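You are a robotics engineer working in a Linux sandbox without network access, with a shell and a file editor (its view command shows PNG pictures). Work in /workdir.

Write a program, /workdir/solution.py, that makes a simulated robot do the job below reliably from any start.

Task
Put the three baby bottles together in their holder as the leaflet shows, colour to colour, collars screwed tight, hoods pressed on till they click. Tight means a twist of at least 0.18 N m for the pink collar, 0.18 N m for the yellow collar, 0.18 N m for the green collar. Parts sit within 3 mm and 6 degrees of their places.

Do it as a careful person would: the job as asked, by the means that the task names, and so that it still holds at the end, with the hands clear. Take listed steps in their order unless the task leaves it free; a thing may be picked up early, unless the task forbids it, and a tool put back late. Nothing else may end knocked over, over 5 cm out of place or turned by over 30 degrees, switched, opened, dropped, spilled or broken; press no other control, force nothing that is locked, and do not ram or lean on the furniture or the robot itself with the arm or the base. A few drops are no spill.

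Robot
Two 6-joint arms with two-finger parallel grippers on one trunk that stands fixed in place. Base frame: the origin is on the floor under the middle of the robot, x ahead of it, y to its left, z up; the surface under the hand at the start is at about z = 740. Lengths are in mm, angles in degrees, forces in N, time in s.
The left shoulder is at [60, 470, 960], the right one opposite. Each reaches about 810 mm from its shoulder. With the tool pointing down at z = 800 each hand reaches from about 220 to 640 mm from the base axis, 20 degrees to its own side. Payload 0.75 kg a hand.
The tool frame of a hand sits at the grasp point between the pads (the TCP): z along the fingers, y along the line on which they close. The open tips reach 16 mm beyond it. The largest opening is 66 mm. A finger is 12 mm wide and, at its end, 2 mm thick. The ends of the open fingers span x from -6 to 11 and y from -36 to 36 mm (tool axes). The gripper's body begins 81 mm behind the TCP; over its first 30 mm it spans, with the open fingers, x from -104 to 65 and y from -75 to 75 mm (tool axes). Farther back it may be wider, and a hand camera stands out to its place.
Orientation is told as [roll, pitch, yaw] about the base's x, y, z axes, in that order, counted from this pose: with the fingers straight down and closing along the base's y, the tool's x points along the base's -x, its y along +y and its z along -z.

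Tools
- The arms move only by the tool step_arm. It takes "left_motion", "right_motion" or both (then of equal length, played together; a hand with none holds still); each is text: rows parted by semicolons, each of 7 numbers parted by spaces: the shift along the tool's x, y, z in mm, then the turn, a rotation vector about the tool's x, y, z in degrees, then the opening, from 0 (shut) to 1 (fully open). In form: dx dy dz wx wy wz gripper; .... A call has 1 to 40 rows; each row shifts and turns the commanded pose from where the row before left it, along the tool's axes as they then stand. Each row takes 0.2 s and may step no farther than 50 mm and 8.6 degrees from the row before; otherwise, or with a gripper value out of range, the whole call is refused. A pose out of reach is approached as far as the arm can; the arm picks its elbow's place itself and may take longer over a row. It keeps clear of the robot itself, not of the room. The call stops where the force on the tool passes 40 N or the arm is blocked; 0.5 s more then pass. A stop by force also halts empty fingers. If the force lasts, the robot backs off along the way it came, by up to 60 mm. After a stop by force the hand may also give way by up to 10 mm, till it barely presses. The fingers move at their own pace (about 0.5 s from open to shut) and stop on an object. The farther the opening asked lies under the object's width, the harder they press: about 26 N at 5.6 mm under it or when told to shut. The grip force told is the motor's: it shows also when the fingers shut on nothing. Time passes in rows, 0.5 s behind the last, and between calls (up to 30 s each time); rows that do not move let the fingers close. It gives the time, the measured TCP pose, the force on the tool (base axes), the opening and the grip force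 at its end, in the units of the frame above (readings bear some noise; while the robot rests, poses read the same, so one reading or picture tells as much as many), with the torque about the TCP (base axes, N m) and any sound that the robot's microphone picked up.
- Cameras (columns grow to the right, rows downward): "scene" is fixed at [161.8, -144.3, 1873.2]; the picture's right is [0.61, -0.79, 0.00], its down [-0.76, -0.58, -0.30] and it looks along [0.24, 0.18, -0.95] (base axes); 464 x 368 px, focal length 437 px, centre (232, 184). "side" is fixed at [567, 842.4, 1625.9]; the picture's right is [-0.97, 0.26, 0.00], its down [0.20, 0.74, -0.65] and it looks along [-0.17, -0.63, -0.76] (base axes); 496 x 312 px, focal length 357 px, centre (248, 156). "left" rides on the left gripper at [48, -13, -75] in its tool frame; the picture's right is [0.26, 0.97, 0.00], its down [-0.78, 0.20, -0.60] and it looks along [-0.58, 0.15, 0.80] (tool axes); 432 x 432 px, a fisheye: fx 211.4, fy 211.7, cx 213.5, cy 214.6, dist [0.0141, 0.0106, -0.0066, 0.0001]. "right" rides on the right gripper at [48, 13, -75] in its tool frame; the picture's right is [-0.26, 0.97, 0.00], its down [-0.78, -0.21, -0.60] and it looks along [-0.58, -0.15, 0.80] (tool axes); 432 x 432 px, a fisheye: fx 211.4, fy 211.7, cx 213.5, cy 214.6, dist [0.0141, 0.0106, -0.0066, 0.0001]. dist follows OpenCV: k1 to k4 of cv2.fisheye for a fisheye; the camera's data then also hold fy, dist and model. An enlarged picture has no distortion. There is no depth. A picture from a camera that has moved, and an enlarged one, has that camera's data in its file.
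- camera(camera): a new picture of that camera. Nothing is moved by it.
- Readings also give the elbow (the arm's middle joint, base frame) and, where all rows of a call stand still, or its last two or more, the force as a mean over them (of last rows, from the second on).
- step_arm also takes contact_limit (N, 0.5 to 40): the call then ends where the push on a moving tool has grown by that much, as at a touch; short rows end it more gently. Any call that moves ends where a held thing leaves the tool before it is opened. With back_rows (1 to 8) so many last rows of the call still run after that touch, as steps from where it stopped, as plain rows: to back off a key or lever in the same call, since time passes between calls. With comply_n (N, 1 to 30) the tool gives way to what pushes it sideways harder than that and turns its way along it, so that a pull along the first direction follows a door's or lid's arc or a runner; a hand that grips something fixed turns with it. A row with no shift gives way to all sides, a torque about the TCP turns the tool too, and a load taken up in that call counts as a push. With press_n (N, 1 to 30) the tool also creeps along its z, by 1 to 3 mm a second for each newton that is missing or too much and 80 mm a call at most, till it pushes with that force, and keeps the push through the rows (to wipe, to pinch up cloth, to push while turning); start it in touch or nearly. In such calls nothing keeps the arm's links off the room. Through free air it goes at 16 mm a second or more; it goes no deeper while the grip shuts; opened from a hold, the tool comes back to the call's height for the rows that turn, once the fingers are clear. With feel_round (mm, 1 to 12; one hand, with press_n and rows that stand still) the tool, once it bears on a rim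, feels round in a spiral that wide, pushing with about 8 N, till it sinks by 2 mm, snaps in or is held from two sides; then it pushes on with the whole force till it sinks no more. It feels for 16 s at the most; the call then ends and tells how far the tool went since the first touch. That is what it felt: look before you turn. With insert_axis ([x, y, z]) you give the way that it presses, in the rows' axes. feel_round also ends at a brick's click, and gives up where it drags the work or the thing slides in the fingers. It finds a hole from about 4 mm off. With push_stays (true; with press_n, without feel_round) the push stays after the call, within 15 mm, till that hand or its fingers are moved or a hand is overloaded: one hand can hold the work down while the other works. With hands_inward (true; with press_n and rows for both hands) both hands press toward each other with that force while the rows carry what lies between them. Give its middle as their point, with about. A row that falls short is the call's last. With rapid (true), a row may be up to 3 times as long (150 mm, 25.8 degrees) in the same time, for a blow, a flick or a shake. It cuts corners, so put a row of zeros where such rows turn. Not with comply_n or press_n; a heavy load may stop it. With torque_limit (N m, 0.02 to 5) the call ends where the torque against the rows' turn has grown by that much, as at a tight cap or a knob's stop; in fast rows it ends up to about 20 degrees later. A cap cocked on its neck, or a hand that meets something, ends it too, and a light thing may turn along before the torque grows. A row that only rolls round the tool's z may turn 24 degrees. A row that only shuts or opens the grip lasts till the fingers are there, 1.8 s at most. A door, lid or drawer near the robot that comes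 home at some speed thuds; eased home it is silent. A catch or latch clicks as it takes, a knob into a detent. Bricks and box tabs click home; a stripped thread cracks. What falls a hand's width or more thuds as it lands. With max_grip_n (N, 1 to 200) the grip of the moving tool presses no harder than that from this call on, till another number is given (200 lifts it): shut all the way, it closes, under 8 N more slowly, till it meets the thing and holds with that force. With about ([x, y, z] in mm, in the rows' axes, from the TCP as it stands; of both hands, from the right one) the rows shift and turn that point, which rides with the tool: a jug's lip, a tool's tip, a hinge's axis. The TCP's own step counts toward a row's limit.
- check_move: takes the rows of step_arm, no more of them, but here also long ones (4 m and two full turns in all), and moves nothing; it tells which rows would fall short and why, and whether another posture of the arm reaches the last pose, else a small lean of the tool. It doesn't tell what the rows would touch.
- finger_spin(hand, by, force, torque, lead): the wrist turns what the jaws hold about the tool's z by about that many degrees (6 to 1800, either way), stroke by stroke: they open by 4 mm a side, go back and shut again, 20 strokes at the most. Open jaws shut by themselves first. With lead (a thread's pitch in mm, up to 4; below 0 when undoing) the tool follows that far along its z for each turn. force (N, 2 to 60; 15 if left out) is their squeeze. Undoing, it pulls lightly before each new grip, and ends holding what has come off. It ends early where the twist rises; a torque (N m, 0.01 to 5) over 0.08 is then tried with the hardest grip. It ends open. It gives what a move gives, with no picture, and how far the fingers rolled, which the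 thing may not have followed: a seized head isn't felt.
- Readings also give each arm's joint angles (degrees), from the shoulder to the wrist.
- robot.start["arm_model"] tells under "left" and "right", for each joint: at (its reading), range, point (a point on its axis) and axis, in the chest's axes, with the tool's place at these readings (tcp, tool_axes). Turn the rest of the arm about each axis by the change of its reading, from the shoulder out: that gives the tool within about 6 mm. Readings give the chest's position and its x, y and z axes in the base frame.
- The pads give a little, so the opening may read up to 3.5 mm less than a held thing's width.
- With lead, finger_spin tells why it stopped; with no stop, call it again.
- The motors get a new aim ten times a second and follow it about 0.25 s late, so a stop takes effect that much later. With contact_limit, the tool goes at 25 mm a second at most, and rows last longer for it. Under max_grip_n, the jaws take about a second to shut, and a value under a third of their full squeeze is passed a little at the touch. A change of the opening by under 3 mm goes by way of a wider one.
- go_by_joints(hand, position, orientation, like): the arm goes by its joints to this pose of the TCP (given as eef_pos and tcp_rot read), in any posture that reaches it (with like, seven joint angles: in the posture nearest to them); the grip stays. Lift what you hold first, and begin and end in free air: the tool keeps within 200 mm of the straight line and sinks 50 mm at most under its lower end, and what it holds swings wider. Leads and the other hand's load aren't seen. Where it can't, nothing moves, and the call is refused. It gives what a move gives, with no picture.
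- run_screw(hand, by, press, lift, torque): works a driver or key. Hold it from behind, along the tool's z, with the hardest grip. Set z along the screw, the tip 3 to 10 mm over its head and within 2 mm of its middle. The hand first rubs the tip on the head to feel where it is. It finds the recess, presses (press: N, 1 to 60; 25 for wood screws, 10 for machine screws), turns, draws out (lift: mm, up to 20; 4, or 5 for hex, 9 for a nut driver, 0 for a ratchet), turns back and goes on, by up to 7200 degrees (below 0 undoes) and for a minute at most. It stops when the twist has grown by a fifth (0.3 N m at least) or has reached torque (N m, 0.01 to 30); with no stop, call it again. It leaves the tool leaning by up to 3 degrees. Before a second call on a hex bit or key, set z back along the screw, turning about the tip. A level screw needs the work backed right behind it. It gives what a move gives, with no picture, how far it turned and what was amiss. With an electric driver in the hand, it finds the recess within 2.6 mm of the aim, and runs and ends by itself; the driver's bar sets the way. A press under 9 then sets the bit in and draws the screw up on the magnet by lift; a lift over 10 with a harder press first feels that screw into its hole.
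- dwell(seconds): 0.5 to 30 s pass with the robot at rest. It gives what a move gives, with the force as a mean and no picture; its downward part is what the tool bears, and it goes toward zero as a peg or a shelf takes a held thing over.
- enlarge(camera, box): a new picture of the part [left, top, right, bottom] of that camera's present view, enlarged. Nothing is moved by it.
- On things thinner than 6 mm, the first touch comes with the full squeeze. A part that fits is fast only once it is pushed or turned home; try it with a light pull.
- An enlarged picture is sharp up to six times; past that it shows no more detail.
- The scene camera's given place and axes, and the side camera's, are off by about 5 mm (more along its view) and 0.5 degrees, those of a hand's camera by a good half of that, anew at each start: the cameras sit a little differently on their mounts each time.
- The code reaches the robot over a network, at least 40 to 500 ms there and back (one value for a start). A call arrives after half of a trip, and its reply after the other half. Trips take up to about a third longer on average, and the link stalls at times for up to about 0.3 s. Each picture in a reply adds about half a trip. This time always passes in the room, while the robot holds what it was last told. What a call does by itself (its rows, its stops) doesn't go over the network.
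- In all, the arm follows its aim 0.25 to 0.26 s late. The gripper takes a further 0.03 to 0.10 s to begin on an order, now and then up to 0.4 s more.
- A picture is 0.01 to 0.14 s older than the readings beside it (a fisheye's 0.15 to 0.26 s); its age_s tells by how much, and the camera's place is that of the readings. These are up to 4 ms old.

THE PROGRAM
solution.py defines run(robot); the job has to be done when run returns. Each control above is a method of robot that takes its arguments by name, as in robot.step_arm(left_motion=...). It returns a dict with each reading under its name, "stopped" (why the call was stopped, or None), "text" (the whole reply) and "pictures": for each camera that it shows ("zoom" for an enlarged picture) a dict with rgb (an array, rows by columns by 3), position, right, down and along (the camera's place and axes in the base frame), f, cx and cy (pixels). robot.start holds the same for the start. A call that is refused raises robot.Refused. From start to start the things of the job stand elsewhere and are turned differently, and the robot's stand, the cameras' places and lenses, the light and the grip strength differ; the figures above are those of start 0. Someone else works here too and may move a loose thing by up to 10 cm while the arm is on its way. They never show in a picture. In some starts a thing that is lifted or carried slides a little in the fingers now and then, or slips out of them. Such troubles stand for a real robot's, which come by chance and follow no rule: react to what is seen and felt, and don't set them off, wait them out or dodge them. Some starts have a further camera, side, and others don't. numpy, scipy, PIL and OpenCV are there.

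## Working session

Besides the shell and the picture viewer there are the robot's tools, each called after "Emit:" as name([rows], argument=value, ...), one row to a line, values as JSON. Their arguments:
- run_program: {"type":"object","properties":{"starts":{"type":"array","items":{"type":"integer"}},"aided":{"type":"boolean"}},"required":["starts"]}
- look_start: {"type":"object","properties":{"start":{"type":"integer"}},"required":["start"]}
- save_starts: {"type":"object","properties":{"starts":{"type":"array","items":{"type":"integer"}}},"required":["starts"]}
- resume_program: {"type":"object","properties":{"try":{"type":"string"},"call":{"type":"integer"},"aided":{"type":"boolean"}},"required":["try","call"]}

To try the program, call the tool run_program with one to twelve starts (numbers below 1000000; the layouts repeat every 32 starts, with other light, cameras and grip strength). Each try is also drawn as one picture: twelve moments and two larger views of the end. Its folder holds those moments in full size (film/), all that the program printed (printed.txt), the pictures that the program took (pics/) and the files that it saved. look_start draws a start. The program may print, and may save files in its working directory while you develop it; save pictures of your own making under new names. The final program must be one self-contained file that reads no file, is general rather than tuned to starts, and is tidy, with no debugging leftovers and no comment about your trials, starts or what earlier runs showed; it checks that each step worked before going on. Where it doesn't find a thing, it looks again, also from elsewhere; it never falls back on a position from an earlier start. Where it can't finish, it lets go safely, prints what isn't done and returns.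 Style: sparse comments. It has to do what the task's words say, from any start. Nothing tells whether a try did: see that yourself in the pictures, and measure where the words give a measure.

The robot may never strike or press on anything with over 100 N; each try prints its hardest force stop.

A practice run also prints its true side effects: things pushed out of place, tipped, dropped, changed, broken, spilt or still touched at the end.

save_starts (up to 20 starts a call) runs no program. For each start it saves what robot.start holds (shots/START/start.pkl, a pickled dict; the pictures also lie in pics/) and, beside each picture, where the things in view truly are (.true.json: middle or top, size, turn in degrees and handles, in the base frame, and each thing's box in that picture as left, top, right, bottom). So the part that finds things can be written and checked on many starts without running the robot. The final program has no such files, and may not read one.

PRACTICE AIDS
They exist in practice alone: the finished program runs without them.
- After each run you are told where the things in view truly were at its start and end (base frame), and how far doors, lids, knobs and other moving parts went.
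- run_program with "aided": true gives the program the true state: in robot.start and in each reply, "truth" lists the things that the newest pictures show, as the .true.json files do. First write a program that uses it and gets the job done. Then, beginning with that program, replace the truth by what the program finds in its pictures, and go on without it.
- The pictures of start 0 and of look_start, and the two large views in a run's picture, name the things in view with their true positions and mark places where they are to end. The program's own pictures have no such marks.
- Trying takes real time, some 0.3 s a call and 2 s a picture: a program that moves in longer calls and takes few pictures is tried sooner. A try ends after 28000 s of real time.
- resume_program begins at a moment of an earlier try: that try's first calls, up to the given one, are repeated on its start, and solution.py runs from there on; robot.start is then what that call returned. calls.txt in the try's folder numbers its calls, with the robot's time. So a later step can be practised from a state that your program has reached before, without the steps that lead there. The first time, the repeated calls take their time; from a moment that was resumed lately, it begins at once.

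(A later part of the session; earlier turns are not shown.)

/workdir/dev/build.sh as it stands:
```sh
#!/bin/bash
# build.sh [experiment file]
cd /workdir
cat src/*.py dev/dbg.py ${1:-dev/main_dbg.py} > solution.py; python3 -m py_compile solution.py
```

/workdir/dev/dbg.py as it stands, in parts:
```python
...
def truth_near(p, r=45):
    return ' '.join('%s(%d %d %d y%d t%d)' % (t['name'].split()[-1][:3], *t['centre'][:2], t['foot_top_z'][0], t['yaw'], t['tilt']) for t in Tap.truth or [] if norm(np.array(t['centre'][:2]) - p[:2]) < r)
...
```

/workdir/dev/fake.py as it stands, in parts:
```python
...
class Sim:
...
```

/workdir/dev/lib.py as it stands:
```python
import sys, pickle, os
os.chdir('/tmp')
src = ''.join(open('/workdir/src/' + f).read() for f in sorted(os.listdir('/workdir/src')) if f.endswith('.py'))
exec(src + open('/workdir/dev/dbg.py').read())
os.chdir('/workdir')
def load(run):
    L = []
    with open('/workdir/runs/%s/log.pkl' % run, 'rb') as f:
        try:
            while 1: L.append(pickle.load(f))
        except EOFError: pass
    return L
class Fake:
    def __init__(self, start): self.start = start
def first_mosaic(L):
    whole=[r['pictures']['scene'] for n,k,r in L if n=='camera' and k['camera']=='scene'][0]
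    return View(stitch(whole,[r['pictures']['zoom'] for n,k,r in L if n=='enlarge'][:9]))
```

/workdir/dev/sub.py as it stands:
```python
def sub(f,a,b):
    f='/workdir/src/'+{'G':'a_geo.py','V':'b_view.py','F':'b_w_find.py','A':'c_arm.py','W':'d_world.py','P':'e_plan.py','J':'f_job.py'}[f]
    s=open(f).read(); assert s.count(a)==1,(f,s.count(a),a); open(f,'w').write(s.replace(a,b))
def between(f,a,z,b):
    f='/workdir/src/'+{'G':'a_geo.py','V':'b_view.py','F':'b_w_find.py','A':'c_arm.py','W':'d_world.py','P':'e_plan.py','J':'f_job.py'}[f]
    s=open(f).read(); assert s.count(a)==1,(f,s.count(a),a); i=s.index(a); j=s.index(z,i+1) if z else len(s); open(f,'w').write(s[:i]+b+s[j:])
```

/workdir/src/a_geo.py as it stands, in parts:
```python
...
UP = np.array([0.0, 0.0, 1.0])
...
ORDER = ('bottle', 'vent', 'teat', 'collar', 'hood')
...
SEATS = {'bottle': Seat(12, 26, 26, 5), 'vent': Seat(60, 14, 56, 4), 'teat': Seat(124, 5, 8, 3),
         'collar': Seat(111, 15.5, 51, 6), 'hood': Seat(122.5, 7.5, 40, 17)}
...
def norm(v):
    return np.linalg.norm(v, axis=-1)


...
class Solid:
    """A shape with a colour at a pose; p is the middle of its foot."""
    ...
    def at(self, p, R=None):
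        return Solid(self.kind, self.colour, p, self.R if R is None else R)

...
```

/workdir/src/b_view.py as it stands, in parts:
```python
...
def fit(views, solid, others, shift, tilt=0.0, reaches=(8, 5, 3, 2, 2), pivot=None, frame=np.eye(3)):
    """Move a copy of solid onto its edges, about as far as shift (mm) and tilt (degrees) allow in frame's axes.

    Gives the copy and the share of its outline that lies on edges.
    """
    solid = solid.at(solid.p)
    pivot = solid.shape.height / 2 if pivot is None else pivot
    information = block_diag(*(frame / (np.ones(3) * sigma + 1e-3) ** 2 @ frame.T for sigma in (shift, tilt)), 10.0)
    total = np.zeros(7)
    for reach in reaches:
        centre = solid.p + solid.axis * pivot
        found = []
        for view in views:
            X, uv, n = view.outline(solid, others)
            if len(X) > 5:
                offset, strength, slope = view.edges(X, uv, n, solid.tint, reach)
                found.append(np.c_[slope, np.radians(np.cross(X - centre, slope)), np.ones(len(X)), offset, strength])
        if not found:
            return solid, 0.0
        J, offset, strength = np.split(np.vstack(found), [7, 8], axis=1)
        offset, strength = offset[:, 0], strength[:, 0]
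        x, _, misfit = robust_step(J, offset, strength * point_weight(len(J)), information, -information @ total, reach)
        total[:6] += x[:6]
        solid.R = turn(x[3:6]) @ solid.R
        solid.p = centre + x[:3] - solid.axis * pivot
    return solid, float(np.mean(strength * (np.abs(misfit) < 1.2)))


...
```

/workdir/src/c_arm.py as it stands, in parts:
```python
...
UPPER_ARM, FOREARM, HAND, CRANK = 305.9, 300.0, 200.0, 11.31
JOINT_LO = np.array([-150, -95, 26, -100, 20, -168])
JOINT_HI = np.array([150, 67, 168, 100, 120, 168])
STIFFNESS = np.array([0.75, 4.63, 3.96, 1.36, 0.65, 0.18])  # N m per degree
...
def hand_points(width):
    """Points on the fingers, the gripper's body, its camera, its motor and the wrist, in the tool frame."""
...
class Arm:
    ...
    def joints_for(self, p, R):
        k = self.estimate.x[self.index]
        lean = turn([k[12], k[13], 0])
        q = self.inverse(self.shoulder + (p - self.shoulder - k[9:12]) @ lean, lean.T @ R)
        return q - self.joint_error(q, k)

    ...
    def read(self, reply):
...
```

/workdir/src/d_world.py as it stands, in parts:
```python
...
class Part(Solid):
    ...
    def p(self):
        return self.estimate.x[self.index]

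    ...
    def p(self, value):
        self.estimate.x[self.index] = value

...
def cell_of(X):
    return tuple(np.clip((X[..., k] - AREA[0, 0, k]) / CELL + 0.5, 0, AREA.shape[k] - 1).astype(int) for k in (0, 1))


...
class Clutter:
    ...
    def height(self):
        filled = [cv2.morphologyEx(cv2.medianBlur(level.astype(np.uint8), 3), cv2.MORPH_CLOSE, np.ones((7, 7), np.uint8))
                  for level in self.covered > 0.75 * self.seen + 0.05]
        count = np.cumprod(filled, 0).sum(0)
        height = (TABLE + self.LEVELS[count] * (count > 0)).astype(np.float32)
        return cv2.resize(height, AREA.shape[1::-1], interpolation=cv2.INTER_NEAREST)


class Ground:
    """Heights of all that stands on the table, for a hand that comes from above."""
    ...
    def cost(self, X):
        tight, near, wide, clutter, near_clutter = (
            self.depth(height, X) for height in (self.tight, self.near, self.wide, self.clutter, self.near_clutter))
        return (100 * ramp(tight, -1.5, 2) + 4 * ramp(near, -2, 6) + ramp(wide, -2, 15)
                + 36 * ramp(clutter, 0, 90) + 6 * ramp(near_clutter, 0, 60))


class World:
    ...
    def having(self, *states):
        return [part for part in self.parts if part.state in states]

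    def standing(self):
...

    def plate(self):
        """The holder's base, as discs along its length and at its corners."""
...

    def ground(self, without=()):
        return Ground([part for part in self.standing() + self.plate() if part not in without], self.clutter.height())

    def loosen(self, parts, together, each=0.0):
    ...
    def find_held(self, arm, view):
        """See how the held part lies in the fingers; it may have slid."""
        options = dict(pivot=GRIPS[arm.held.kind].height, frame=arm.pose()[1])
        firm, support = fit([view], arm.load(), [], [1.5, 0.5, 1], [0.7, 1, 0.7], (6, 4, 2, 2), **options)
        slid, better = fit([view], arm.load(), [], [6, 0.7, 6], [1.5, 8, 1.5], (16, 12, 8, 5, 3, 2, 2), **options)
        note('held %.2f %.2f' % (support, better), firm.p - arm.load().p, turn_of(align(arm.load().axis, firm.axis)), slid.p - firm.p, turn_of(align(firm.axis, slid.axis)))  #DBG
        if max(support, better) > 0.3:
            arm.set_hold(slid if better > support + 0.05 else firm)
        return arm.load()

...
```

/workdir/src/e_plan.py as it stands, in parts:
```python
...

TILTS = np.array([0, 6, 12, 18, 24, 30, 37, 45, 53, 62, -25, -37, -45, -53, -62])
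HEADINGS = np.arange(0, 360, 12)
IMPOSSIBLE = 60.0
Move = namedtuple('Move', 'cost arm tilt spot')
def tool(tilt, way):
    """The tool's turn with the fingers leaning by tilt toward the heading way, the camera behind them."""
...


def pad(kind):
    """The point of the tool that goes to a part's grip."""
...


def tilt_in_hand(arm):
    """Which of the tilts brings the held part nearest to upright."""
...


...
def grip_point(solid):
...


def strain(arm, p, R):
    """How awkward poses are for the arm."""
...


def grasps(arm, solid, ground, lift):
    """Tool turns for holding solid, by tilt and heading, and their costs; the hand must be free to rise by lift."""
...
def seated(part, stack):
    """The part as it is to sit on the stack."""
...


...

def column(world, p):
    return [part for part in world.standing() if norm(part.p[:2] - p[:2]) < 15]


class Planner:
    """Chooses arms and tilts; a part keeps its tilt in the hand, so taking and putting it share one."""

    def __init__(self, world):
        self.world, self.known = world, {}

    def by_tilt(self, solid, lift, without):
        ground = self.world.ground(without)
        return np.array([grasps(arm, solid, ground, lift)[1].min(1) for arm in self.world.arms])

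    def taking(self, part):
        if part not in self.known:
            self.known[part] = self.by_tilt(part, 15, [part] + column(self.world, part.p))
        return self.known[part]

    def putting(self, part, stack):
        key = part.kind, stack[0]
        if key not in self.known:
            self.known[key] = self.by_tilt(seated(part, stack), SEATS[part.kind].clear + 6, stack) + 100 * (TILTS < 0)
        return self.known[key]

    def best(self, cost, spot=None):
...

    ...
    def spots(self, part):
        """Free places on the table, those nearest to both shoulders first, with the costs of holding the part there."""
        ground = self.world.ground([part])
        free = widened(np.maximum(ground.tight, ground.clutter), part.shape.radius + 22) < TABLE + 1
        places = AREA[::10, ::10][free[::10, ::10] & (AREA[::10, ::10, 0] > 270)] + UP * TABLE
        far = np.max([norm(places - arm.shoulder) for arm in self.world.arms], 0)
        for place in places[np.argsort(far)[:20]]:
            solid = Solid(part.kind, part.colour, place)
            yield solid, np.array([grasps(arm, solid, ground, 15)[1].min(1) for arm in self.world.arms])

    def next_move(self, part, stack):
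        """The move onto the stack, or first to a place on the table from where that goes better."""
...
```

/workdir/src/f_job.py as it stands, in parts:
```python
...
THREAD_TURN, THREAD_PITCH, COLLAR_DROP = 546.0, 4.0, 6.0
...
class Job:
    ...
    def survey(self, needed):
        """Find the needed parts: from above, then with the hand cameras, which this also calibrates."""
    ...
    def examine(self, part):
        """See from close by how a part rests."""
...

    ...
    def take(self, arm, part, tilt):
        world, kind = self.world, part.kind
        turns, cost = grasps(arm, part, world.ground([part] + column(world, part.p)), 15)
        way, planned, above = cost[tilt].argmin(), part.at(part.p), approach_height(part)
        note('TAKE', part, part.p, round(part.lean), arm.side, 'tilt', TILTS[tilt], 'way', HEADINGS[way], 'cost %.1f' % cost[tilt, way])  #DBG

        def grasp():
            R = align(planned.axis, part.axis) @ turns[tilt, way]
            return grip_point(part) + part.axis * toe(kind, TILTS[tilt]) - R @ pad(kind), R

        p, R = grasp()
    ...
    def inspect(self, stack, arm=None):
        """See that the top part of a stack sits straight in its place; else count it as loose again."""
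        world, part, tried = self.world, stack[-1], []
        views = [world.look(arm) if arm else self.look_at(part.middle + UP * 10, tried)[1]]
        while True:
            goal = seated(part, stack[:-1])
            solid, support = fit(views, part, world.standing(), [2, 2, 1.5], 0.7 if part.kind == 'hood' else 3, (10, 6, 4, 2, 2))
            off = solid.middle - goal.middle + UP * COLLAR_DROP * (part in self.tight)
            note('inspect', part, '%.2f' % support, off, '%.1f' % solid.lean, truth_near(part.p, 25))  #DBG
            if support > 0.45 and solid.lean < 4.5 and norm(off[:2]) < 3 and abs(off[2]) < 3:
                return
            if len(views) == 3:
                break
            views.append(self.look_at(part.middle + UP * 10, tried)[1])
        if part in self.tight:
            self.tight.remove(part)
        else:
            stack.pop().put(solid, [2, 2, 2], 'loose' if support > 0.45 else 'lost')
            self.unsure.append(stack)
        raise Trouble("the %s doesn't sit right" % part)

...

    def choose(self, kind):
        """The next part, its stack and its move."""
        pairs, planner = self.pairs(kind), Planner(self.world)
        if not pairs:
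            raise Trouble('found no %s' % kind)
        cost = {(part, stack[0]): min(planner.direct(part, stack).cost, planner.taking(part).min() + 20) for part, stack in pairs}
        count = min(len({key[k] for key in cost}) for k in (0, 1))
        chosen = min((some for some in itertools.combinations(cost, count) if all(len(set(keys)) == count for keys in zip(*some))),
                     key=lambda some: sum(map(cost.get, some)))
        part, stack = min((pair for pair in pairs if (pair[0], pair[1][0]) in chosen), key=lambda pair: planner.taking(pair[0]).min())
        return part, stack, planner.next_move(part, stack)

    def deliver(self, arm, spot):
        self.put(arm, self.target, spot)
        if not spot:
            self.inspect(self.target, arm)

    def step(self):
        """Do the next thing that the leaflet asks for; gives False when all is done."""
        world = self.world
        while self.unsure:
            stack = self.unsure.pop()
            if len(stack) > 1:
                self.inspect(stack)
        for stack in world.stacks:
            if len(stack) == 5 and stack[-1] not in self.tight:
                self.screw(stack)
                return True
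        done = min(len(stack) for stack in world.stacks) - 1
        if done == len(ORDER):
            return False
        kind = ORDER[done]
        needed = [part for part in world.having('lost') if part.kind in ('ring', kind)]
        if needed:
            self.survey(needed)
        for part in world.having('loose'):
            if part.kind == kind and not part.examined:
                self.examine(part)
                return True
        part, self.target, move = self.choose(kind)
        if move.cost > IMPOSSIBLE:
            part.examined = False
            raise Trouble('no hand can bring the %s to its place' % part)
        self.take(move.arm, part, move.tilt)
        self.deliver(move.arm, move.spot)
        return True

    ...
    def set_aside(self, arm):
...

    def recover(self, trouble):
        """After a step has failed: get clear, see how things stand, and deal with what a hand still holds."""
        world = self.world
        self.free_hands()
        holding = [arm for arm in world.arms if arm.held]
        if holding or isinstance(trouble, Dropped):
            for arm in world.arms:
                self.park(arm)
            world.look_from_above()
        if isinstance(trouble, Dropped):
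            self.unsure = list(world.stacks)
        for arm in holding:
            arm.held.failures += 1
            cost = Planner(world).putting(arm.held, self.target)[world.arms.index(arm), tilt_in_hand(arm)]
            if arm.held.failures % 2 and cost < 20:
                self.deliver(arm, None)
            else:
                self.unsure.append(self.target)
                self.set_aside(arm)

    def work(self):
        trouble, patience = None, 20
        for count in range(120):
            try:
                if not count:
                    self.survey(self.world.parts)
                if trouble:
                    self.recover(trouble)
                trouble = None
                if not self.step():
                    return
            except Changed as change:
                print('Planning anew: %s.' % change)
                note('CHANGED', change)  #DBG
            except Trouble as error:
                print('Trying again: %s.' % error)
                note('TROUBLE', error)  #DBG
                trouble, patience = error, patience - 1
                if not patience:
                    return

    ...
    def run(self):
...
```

```bash
cd /workdir; cat > /tmp/b.py <<'E'
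import sys; ARG=sys.argv[1:]
__name__='x'; exec(open('/workdir/dev/fake.py').read())
class Stop(BaseException): pass
_n=note
def note(*a):
    _n(*a)
    if a[0]=='TROUBLE':
        if 'no hand' in str(a[1]): raise Stop
    if a[0]=='inspect' and (float(a[2])<0.45 or float(a[4])>4.5): print(a[:5]); cv2.imwrite('/tmp/last%s.png'%n,sim.last[...,::-1])
for n in ARG:
    MOVES=[]; sim=Sim(int(n)); job=sim.job=Job(sim)
    try: job.run()
    except Stop: pass
    w=job.world; P=Planner(w); c=[p for p in w.having('loose') if not p.examined][0]; st=job.target
    print(n,c,c.p,c.lean,[s[0].p for s in w.stacks]); print(P.taking(c)[:,:10]); print(P.putting(c,st)[:,:10])
    for k,(s,c) in enumerate(P.spots(c)):
        if k<1: print(s.p,c[:,:8])
E
export OMP_NUM_THREADS=1 OPENBLAS_NUM_THREADS=1; (python3 /tmp/b.py 1 9 >/tmp/o1 & python3 /tmp/b.py 2 > /tmp/o2; wait); cat /tmp/o1 /tmp/o2
```

```text
('inspect', <x.Part object at 0x7f435332df40>, '0.66', array([-0.7, -2. , -0.4]), '7.9')
('inspect', <x.Part object at 0x7f435332df40>, '0.63', array([-0.7, -1.9, -0.7]), '7.2')
Trying again: no hand can bring the yellow hood to its place.
1 yellow hood [615.8  48.6 740.2] 2.091309789151873e-06 [array([522. , 264.9, 740.1]), array([522. , 177.3, 740.2]), array([521.7,  89.8, 740.1])]
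[[103.  103.1 103.3 103.6 104.  104.6 105.7 106.5 108.5 110.9]
 [103.  103.1 103.3 103.6 104.  104.6 105.4 106.5 107.9 110.8]]
[[  0.    0.1   0.3   0.6   1.2   1.9   4.2   6.2   9.   12.3]
 [103.  103.1 103.3 103.6 104.  104.6 105.4 106.5 107.9 109.7]]
[290.   5. 740.] [[0.  0.1 0.3 0.7 1.6 2.5 3.6 5.1]
 [0.  0.1 0.3 0.6 1.6 2.5 3.6 5.2]]
Trying again: the vent doesn't sit right.
Trying again: no hand can bring the pink collar to its place.
9 pink collar [643.9  49.2 740. ] 8.537736462515939e-07 [array([467.7, 251.2, 740.1]), array([490.3, 166.8, 740.1]), array([513.1,  82.3, 739.9])]
[[103.  103.1 103.3 103.6 104.  104.6 105.4 106.5 107.9 110.9]
 [103.  103.1 103.3 103.6 104.  104.6 105.4 106.5 107.9 109.9]]
[[  0.    0.1   0.3   0.6   1.2   2.3   3.4   4.7   6.3   8.3]
 [103.  103.1 103.3 103.6 104.  104.6 105.4 106.5 107.9 109.7]]
[290.   5. 740.] [[0.  0.1 0.3 0.8 1.6 2.5 3.6 5.1]
 [0.  0.1 0.3 0.7 1.6 2.5 3.6 5.2]]
Trying again: no hand can bring the yellow hood to its place.
2 yellow hood [635.  -18.3 740. ] 1.2074182697257333e-06 [array([499.9, 132.3, 740.2]), array([418.6, 163.2, 740. ]), array([335.9, 194.7, 739.9])]
[[103.  103.1 103.3 103.6 104.  104.6 105.4 106.5 107.9 110.9]
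 [103.  103.1 103.3 103.6 104.  104.6 105.4 106.5 108.  110.9]]
[[  0.    0.1   0.3   0.6   1.    2.1   4.4   5.7   7.3   9.4]
 [103.  103.1 103.3 103.6 104.  104.6 105.4   4.9   7.1  10.2]]
[290.   5. 740.] [[0.  0.1 0.3 0.7 1.6 2.5 3.6 5.2]
 [0.  0.1 0.3 0.7 1.6 2.5 3.6 5.1]]
```

```bash
cd /workdir; cat > /tmp/a.py <<'E'
exec(open('/workdir/dev/lib.py').read())
import json,glob
s=pickle.load(open('/workdir/shots/0/start.pkl','rb'))
print(s['arm_model']['left']['range'], s['arm_model']['right']['range'])
far=[]
for n in range(16):
    T={}
    for f in glob.glob('/workdir/shots/%d/**/*.true.json'%n,recursive=True)+glob.glob('/workdir/shots/%d/**/*.true.json'%(n+32),recursive=True):
        j=json.load(open(f))
        for t in (j if isinstance(j,list) else j['things']): T[t['name'],round(t['centre'][0]/30),round(t['centre'][1]/30)]=t
    for t in T.values():
        c=np.array(t['centre'][:2]); far.append((min(norm(c-[60,470]),norm(c-[60,-470])),n,t['name'][-8:],c))
for f in sorted(far,key=lambda f:-f[0])[:14]: print('%d'%f[0],*f[1:])
E
python3 /tmp/a.py
```

```text
[[-175.0, 175.0], [-104.0, 70.0], [0.0, 0.0], [2.0, 178.0], [-175.0, 175.0], [-105.0, 126.0], [-175.0, 175.0]] [[-175.0, 175.0], [-104.0, 70.0], [0.0, 0.0], [2.0, 178.0], [-175.0, 175.0], [-105.0, 126.0], [-175.0, 175.0]]
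729 2 low hood [635. -21.]
719 9 k collar [644.  49.]
712 6 n collar [637.  52.]
706 6 ink hood [625. -46.]
698 1 low hood [617.  49.]
695 10 n collar [623.  61.]
695 10 ink hood [638. -84.]
687 9 teat [631. -87.]
686 2 ink hood [ 688. -192.]
683 15 teat [616.  72.]
682 13 een hood [ 678. -180.]
679 0 low hood [ 706. -258.]
679 4 k collar [ 639. -115.]
671 15 een hood [ 690. -237.]
```

```bash
cd /workdir; python3 - <<'E'
exec(open('/workdir/dev/sub.py').read())
sub('A',"[-150, -95, 26, -100, 20, -168]","[-150, -95, 24, -100, 10, -168]")
sub('A',"[150, 67, 168, 100, 120, 168]","[150, 70.5, 168, 100, 120, 168]")
sub('P',"[0, 6, 12, 18, 24, 30, 37, 45, 53, 62, -25,","[0, 6, 12, 18, 24, 30, 36, 41, 46, 51, 56, 62, -25,")
between('J',"            solid, support = fit(views, part, world.standing(), [2, 2, 1.5]","            if len(views) == 3:","""            goal.p -= UP * COLLAR_DROP * (part in self.tight)
            _, straight = fit(views, goal, others, [1, 1, 0.5], 0.5, (4, 3, 2, 2))
            solid, support = fit(views, goal, others, [2, 2, 2], 1 if part.kind == 'hood' else 3, (12, 8, 5, 3, 2, 2))
            off = solid.middle - goal.middle
            note('inspect', part, '%.2f' % support, off, '%.1f' % solid.lean, '%.2f' % straight, truth_near(part.p, 25))  #DBG
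            within = solid.lean < 4.5 and norm(off[:2]) < 3 and abs(off[2]) < 2.5
            if max(support, straight) > 0.45 and (within or straight > support - 0.02):
                return
""")
sub('J',"        world, part, tried = self.world, stack[-1], []\n","        world, part, tried = self.world, stack[-1], []\n        others = [other for other in world.standing() if other is not part]\n")
E
dev/build.sh; export OMP_NUM_THREADS=1 OPENBLAS_NUM_THREADS=1; (python3 dev/fake.py 2 | uniq -c & python3 dev/fake.py 9 | uniq -c; wait)
```

```text
      1 All three bottles are assembled.
      1 2 18 [6, 6, 6] calls 382 pics 116 sim 1034s cpu 48s {} bL0 bL0 bL6 vL0 vL0 vL24 tR0 tL0 tR0 tL0 tR24 tL0 cR0 cL0 (L0:290) (L0:246) (L0:70) cR6 cL0 (L0:290) (L0:246) (L0:70) cL18 (L0:290) (L0:246) (L0:70) hL18 hR30 hL0 hR51
      1 Trying again: the vent doesn't sit right.
     19 Trying again: no hand can bring the pink collar to its place.
      1 Not done: fitting the pink collar, fitting the pink hood, fitting the yellow hood, fitting the green hood.
      1 9 18 [4, 5, 5] calls 326 pics 107 sim 801s cpu 53s {} bL0 bL6 bL0 vL0 vL6 vL12 vL12 tR0 tL0 tR12 tL0 tR41 cL18 (L12:156) (L12:156) (L12:156) (L6:67) (L6:70) cL0 (L0:290) (L0:246) (L0:70)
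```

```bash
cd /workdir; export OMP_NUM_THREADS=1 OPENBLAS_NUM_THREADS=1; cat >> /tmp/b.py <<'E'
    c=[p for p in w.having('loose') if not p.examined][0]; a=w.arms[0]; g=w.ground([c]); print([(str(p),p.p) for p in w.standing() if norm(p.p-c.p)<200])
    for t in range(6,12):
        R=tool(TILTS[t],HEADINGS[25:30]); p=grip_point(c)-R@pad(c.kind)
        print(TILTS[t],strain(a,p,R),g.cost(p[:,None]+hand_points(66)@np.swapaxes(R,-1,-2)),a.joints_for(p,R)[2])
E
python3 /tmp/b.py 9 | cut -c1-330
```

```text
Trying again: the vent doesn't sit right.
Trying again: no hand can bring the pink collar to its place.
9 pink collar [644.   49.3 740. ] 8.537736462515939e-07 [array([467.7, 251.3, 740.1]), array([490.4, 166.9, 740.1]), array([513.1,  82.3, 739.9])]
[[103.  103.1 103.3 103.6 104.  104.6 105.3 106.1 107.4 107.5]
 [103.  103.1 103.3 103.6 104.  104.6 105.3 105.9 106.7 107.6]]
[[  0.    0.1   0.3   0.6   1.    1.8   3.3   4.    4.9   5.9]
 [103.  103.1 103.3 103.6 104.  104.6 105.3 105.9 106.7 107.5]]
[290.   5. 740.] [[0.  0.1 0.3 0.6 1.3 2.5 3.4 4.2]
 [0.  0.1 0.3 0.6 1.2 2.5 3.4 4.2]]
[('yellow ring', array([490.4, 166.9, 740.1])), ('green ring', array([513.1,  82.3, 739.9])), ('bottle', array([513.2,  82.3, 752.1])), ('bottle', array([490.5, 167. , 751.9])), ('vent', array([512.8,  82.2, 799.9])), ('teat', array([513.1,  82.1, 863.8])), ('pink collar', array([644. ,  49.3, 740. ])), ('green collar', array([5
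36 [105.5 105.3 105.3 105.3 105.5] [105.  103.6 105.  105.  105. ] [-35.7  74.3  27.7  -0.2  41.9   0.5]
41 [106.3 106.1   5.7 106.1 106.3] [105. 105. 105. 105. 105.] [-35.7  69.1  40.6  -0.4  29.2   0.6]
46 [107.4   6.3   5.4   6.2 107.4] [105. 105. 105. 105. 105.] [-35.7  66.4  48.6  -0.6  18.8   0.9]
51 [108.8   7.2 107.5   7.1 108.8] [105. 105. 105. 105. 105.] [-35.7  65.1  54.5  -1.3   9.3   1.6]
56 [ 10.6  10.1 108.6  10.3  10.5] [105. 105. 105. 105. 105.] [-35.7  64.6  58.8 -21.5   0.5  21.8]
62 [ 13.3 115.7 123.7 115.8  13.3] [108.4 108.4 108.4 108.4 108.4] [ -35.7   64.9   62.4 -178.4    9.3  178.7]
```

View /tmp/last9.png

```text
The path /tmp/last9.png does not exist. Please provide a valid path.
```

```bash
cd /workdir; export OMP_NUM_THREADS=1 OPENBLAS_NUM_THREADS=1; cat >> /tmp/b.py <<'E'
    for k in (25,26,27,28):
        R=tool(46,HEADINGS[k]); p=grip_point(c)-R@pad(c.kind); H=hand_points(66); X=p+H@R.T; d=g.tight[cell_of(X)]-X[:,2]; print('W',HEADINGS[k],[(H[i],X[i].round()) for i in np.argsort(-d)[:2]],d.max())
    print('W',[(p.kind,*p.p[:2].round()) for p in w.having('loose')])
E
python3 /tmp/b.py 9 | grep ^W | sed 's/array//g; s/np.float64//g'| cut -c1-250; grep inspect /tmp/trace.txt | grep vent | head -5; python3 - <<'E'
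import cv2
f=cv2.imread('/workdir/runs/024_start0/film.png'); print(f.shape)
E
ls runs/024_start0/film
```

```text
W 300 [(([ 30., -75., -81.]), ([537.,  84., 794.])), (([ 32., -69., -78.]), ([543.,  87., 790.]))] 75.80399495678625
W 312 [(([ 30., -75., -81.]), ([532.,  61., 794.])), (([ 32., -69., -78.]), ([537.,  65., 790.]))] 65.50394612866125
W 324 [(([  65.,  -30., -112.]), ([521., 102., 790.])), (([  65.,  -30., -130.]), ([511., 109., 803.]))] 79.44647848441014
W 336 [(([  65.,  -30., -112.]), ([513.,  75., 790.])), (([  65.,    0., -112.]), ([525., 102., 790.]))] 110.33484518362889
W [('collar', (644.0), (49.0)), ('hood', (472.0), (-163.0)), ('hood', (572.0), (-243.0)), ('hood', (648.0), (154.0))]
[0] inspect vent 0.76 [-0.3  0.1  0.6] 0.6 0.76 
[0] inspect vent 0.76 [-5.7  2.8 -0.1] 2.5 0.14 
[0] inspect vent 0.71 [-7.2  3.8  1.6] 2.0 0.14 
[0] inspect vent 0.69 [-6.3  3.6 -0.2] 2.3 0.12 
[0] inspect vent 0.77 [-0.6  0.3  0.5] 0.3 0.78 
(1000, 1280, 3)
00_0s.png
01_42s.png
02_90s.png
03_115s.png
04_170s.png
05_238s.png
06_336s.png
07_468s.png
08_647s.png
09_761s.png
10_896s.png
11_1021s.png
```

```bash
cd /workdir; grep -n "inspect vent" /tmp/trace.txt | sed -n 2p | cut -d: -f1 | { read n; sed -n "$((n-17)),${n}p" /tmp/trace.txt | cut -c1-170; }
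```

```text
[0] seen 0.22 True pr:95 yr:76 gr:100  b:89  b:87  v:89  v:75  v:78 yc:84 gh:100
[0] inspect vent 0.76 [-0.3  0.1  0.6] 0.6 0.76 
[0] TAKE vent [651.9 487.6 740. ] 0 left tilt 6 way 0 cost 0.1
[0] seen 0.22 True  v:75
[0] confirm 0.76 0.76 [-0.1 -0.   0.2] 0
[0] seen 0.22 True  v:76
[0] confirm 0.77 0.75 [ 0.2  0.1 -0.3] 0
[0] settled 0 [ 0.1  0.  -0. ] 0.0
[0] grip 36.3 [-0.1  0.   0. ] 
[0] PUT vent [489.5 167.6 800. ] tilt 6 way 324 cost 0.1
[0] held 0.70 0.70 [ 0.1 -0.1 -0.2] [0.  0.2 0. ] [ 0.1 -0.  -0.1] [-0. -0.  0.]
[0] seen 0.22 True pr:81 yr:86 gr:72  b:90  b:75  b:87  v:76  v:78  t:90 pc:57 yc:88 ph:100 gh:91
[0] held 0.57 0.72 [ 0.2 -0.1  0.1] [-0.1 -0.3 -0. ] [ 6.2 -3.5 -1. ] [-3.4 -5.6 -0. ]
[0] seen 0.22 True pr:80 yr:85 gr:70  b:89  b:70  b:80  v:73  v:83 pc:59 yc:90 gh:100
[0] settled 1 [ 0. -0.  0.] 0.0
[0] down [-0.  0. -0.] [0. 0. 4.] 
[0] seen 0.22 True pr:82 yr:96 gr:74  b:85  b:84  b:82  v:13  v:76 pc:69 yc:89 gh:100
[0] inspect vent 0.76 [-5.7  2.8 -0.1] 2.5 0.14 
```

```bash
cd /workdir; python3 - <<'E'
exec(open('/workdir/dev/sub.py').read())
sub('V',"    total = np.zeros(7)\n","    total, count = np.zeros(7), None\n")
sub('V',"        offset, strength = offset[:, 0], strength[:, 0]\n","        offset, strength, count = offset[:, 0], strength[:, 0], count or len(J)\n")
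sub('V',"float(np.mean(strength * (np.abs(misfit) < 1.2)))","np.sum(strength * (np.abs(misfit) < 1.2)) / max(count, len(J))")
sub('W',"arm.load(), [], [1.5, 0.5, 1]","arm.load(), self.standing(), [1.5, 0.5, 1]")
sub('W',"arm.load(), [], [6, 0.7, 6]","arm.load(), self.standing(), [6, 0.7, 6]")
sub('W',"""    def ground(self, without=()):
        return Ground([part for part in self.standing() + self.plate() if part not in without], self.clutter.height())
""","""    def ground(self, without=(), added=()):
        solids = [part for part in self.standing() if part not in without]
        return Ground(solids + self.plate() + list(added), self.clutter.height())

    def finished(self):
        \"\"\"The bottles as they will stand in the end.\"\"\"
        return [Solid(kind, None, stack[0].p + UP * SEATS[kind].height) for stack in self.stacks for kind in ('bottle', 'hood')]
""")
between('P',"    def by_tilt(self","    def taking(","""    def by_tilt(self, solid, lift, ground):
        return np.array([grasps(arm, solid, ground, lift)[1].min(1) for arm in self.world.arms])

""")
sub('P',"self.by_tilt(part, 15, [part] + column(self.world, part.p))","self.by_tilt(part, 15, self.world.ground(column(self.world, part)))")
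sub('P',"""self.known[key] = self.by_tilt(seated(part, stack), SEATS[part.kind].clear + 6, stack) + 100 * (TILTS < 0)""",
"""cost = self.by_tilt(seated(part, stack), SEATS[part.kind].clear + 6, self.world.ground(stack))
            self.known[key] = cost + 100 * (TILTS < 0)""")
between('P',"def column(world","class Planner",'''def column(world, part):
    """The part and all that is under it."""
    return [other for other in world.standing() if norm(other.p[:2] - part.p[:2]) < 15]


''')
sub('J',"world.ground([part] + column(world, part.p))","world.ground(column(world, part))")
sub('P',"        ground = self.world.ground([part])\n","        ground = self.world.ground([part], self.world.finished())\n")
sub('P',"np.array([grasps(arm, solid, ground, 15)[1].min(1) for arm in self.world.arms])\n\n    def next_move","""self.by_tilt(solid, 15, ground)

    def aside(self, part):
        \"\"\"The move that brings a part to a free place.\"\"\"
        moves = [self.best(self.taking(part) + cost, solid) for solid, cost in self.spots(part)]
        return min(moves, key=lambda move: move.cost, default=Move(np.inf, None, None, None))

    def shut_in_later(self):
        \"\"\"The loose parts that will be hard to get at once the bottles stand in the holder.\"\"\"
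        loose = self.world.having('loose')
        for part in loose:
            earlier = [other for other in loose if ORDER.index(other.kind) < ORDER.index(part.kind)]
            if part.kind != 'bottle' and min(norm(part.p - stack[0].p) for stack in self.world.stacks) < 260:
                later = self.by_tilt(part, 15, self.world.ground(earlier + [part], self.world.finished())).min()
                if later > self.taking(part).min() + 10:
                    yield part

    def in_the_way(self, part):
        \"\"\"The loose parts without which this one would be much easier to get at.\"\"\"
        for other in self.world.having('loose'):
            if self.taking(part).min() > 20 and other is not part and norm(other.p - part.p) < 200:
                if self.by_tilt(part, 15, self.world.ground([part, other])).min() < self.taking(part).min() - 15:
                    yield other

    def next_move""")
sub('J',"""        for part in world.having('loose'):
            if part.kind == kind and not part.examined:
                self.examine(part)
                return True
        part, self.target, move = self.choose(kind)
""","""        for part in world.having('loose'):
            if part.kind == kind and not part.examined:
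                self.examine(part)
                return True
        planner = Planner(world)
        if kind == 'bottle' and self.clear_away(planner.shut_in_later(), planner):
            return True
        part, self.target, move = self.choose(kind, planner)
        if self.clear_away(planner.in_the_way(part), planner):
            return True
""")
sub('J',"""    def choose(self, kind):
        \"\"\"The next part, its stack and its move.\"\"\"
        pairs, planner = self.pairs(kind), Planner(self.world)
""","""    def choose(self, kind, planner):
        \"\"\"The next part, its stack and its move.\"\"\"
        pairs = self.pairs(kind)
""")
sub('J',"    def deliver(self, arm, spot):",'''    def clear_away(self, parts, planner):
        """Bring one of the parts to a free place, if that can be done."""
        for part in parts:
            move = planner.aside(part)
            if move.cost < IMPOSSIBLE:
                self.target = None
                self.take(move.arm, part, move.tilt)
                self.deliver(move.arm, move.spot)
                return True
        return False

    def deliver(self, arm, spot):''')
between('J',"            arm.held.failures += 1","    def work(self)","""            part, key = arm.held, (world.arms.index(arm), tilt_in_hand(arm))
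            part.failures += 1
            if self.target and part.failures % 2 and Planner(world).putting(part, self.target)[key] < 20:
                self.deliver(arm, None)
            else:
                self.unsure += [self.target] if self.target else []
                self.set_aside(arm)

""")
E
dev/build.sh; export OMP_NUM_THREADS=1 OPENBLAS_NUM_THREADS=1; (python3 dev/fake.py 9 1 11 12 | uniq -c & python3 dev/fake.py 14 15 6 10 | uniq -c; wait) | sed -E 's/\([LR0-9:]*\) ?//g' | grep -v "All three"
```

```text
      1 14 19 [6, 6, 6] calls 363 pics 113 sim 966s cpu 52s {} bL0 bL0 bL0 vL0 vL0 vL12 tR6 tL0 tR6 tL0 tR6 tL0 cR12 cL0 cL0 cL24 hL0 hL0 hR18 hL0
      1 15 18 [6, 6, 6] calls 343 pics 107 sim 910s cpu 42s {} bL0 bL12 bL0 vL0 vL0 vL18 tR12 tR6 tL30 cL0 cR6 cR0 cL18 hR0 hR18 hL18 hR30
      1 6 18 [6, 6, 6] calls 366 pics 113 sim 972s cpu 45s {} bL0 bL0 bL12 vL0 vL0 vL18 tL0 tR0 tL0 tR12 tL6 cR0 cL6 cR0 cL0 cL41 hL0 hR12 hL0 hR36
      1 10 18 [6, 6, 6] calls 330 pics 107 sim 866s cpu 46s {} bL0 bL0 bL6 vL0 vL0 vL12 tR0 tL0 tL0 tL18 cL0 cR6 cL0 cL36 hL24 hL6 hR36 hL0
     20 Trying again: no hand can bring the pink collar to its place.
      1 Not done: fitting the pink collar, fitting the pink hood, fitting the yellow hood, fitting the green hood.
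      1 9 18 [4, 5, 5] calls 309 pics 100 sim 766s cpu 52s {} bL0 bL6 bL0 vL0 vL6 vL12 tR0 tL0 tR12 tL0 tR41 cL18 cL0 
      1 1 18 [6, 6, 6] calls 370 pics 115 sim 961s cpu 47s {} hL36 bL0 bL6 bL0 vL0 vL0 vL12 tL12 tL0 tL0 cL18 cR12 cL12 cR24 cL0 hR0 hL12 hL0 hR0 hL0
      1 11 18 [6, 6, 6] calls 331 pics 107 sim 874s cpu 42s {} bL0 bL0 bL0 vL6 vL0 vL0 tL18 tR18 tR36 cR0 cL0 cR0 cL0 cL6 hR18 hR12 hL0 hL18
      1 12 18 [6, 6, 6] calls 341 pics 110 sim 891s cpu 47s {} bL0 bL12 bL0 vL12 vL0 vL0 tL12 tL0 tR0 tL6 cL12 cR0 cL0 cL0 hL18 hR18 hL0 hL24
```

```bash
cd /workdir; cat > /tmp/c.py <<'E'
import sys; ARG=sys.argv[1:]
__name__='x'; exec(open('/workdir/dev/fake.py').read())
MOVES=[]; sim=Sim(9); job=sim.job=Job(sim); w=job.world; job.survey(w.parts); P=Planner(w)
c=[p for p in w.having('loose') if p.kind=='collar' and p.colour=='pink'][0]; print(c.p,P.taking(c)[0,6:12]); g=w.ground([c]); a=w.arms[0]
for t in (7,8,9):
  for k in (26,27,28):
    R=tool(TILTS[t],HEADINGS[k]); p=grip_point(c)-R@pad(c.kind); H=hand_points(66); X=p+H@R.T; d=g.tight[cell_of(X)]-X[:,2]; i=d.argmax(); print(TILTS[t],HEADINGS[k],strain(a,p,R).round(1),strain(a,p+15*UP,R).round(1),H[i],X[i].round(),d.max().round(1))
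print([(p.kind,*p.p[:2].round().tolist()) for p in w.standing() if norm(p.p-c.p)<250])
E
export OMP_NUM_THREADS=1 OPENBLAS_NUM_THREADS=1; python3 /tmp/c.py
```

```text
[642.5  50.5 739.8] [105.3 106.1 107.4 107.5 109.6 110.9]
41 312 106.1 5.5 [ 32.  69. -55.] [651. 144. 780.] 8.7
41 324 5.5 4.8 [ 65. -30. -70.] [545.  84. 770.] 8.1
41 336 106.1 5.4 [ 65. -18. -70.] [545.  74. 770.] 8.1
46 312 6.1 5.4 [ 32.  69. -55.] [649. 146. 774.] 14.4
46 324 5.3 4.7 [ 65. -30. -70.] [544.  85. 761.] 16.8
46 336 6.1 5.4 [ 65. -30. -70.] [539.  64. 761.] 16.8
51 312 7.2 6.5 [ 32.  69. -55.] [648. 147. 768.] 20.3
51 324 107.5 107.5 [ 65. -30. -70.] [544.  85. 752.] 25.6
51 336 7.1 6.4 [ 65. -30. -70.] [538.  64. 752.] 25.6
[('ring', 489.0, 168.0), ('ring', 512.0, 83.0), ('vent', 658.0, 269.0), ('teat', 630.0, -85.0), ('teat', 535.0, -90.0), ('collar', 643.0, 51.0), ('hood', 646.0, 155.0)]
```

```bash
cd /workdir; python3 - <<'E'
exec(open('/workdir/dev/sub.py').read())
sub('P',"""                if later > self.taking(part).min() + 10:
                    yield part
""","""                if later > 20:
                    yield from self.in_the_way(part)
                if later > self.taking(part).min() + 10:
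                    yield part
""")
sub('P',"will be hard to get at once the bottles stand in the holder.","will be hard to get at once the bottles stand in the holder, and those in their way.")
E
export OMP_NUM_THREADS=1 OPENBLAS_NUM_THREADS=1; python3 dev/fake.py 9 | uniq -c | sed -E 's/\([LR0-9:]*\) ?//g'; grep TAKE /tmp/trace.txt | head -3; dev/build.sh
```

```text
      1 All three bottles are assembled.
      1 9 18 [6, 6, 6] calls 387 pics 118 sim 1018s cpu 56s {} hL24 cL46 bL0 bL6 bL0 vL0 vL6 vL18 tR0 tL0 tR12 tL0 tR41 cL0 cL18 cL0 hR6 hL0 hL12 hR0 hL0
[0] TAKE green hood [646.3 155.1 739.9] 0 left tilt 24 way 336 cost 2.2
[0] TAKE pink collar [643.3  50.4 739.9] 0 left tilt 46 way 312 cost 7.3
[0] TAKE bottle [359.9 337.3 740. ] 0 left tilt 0 way 336 cost 0.0
```

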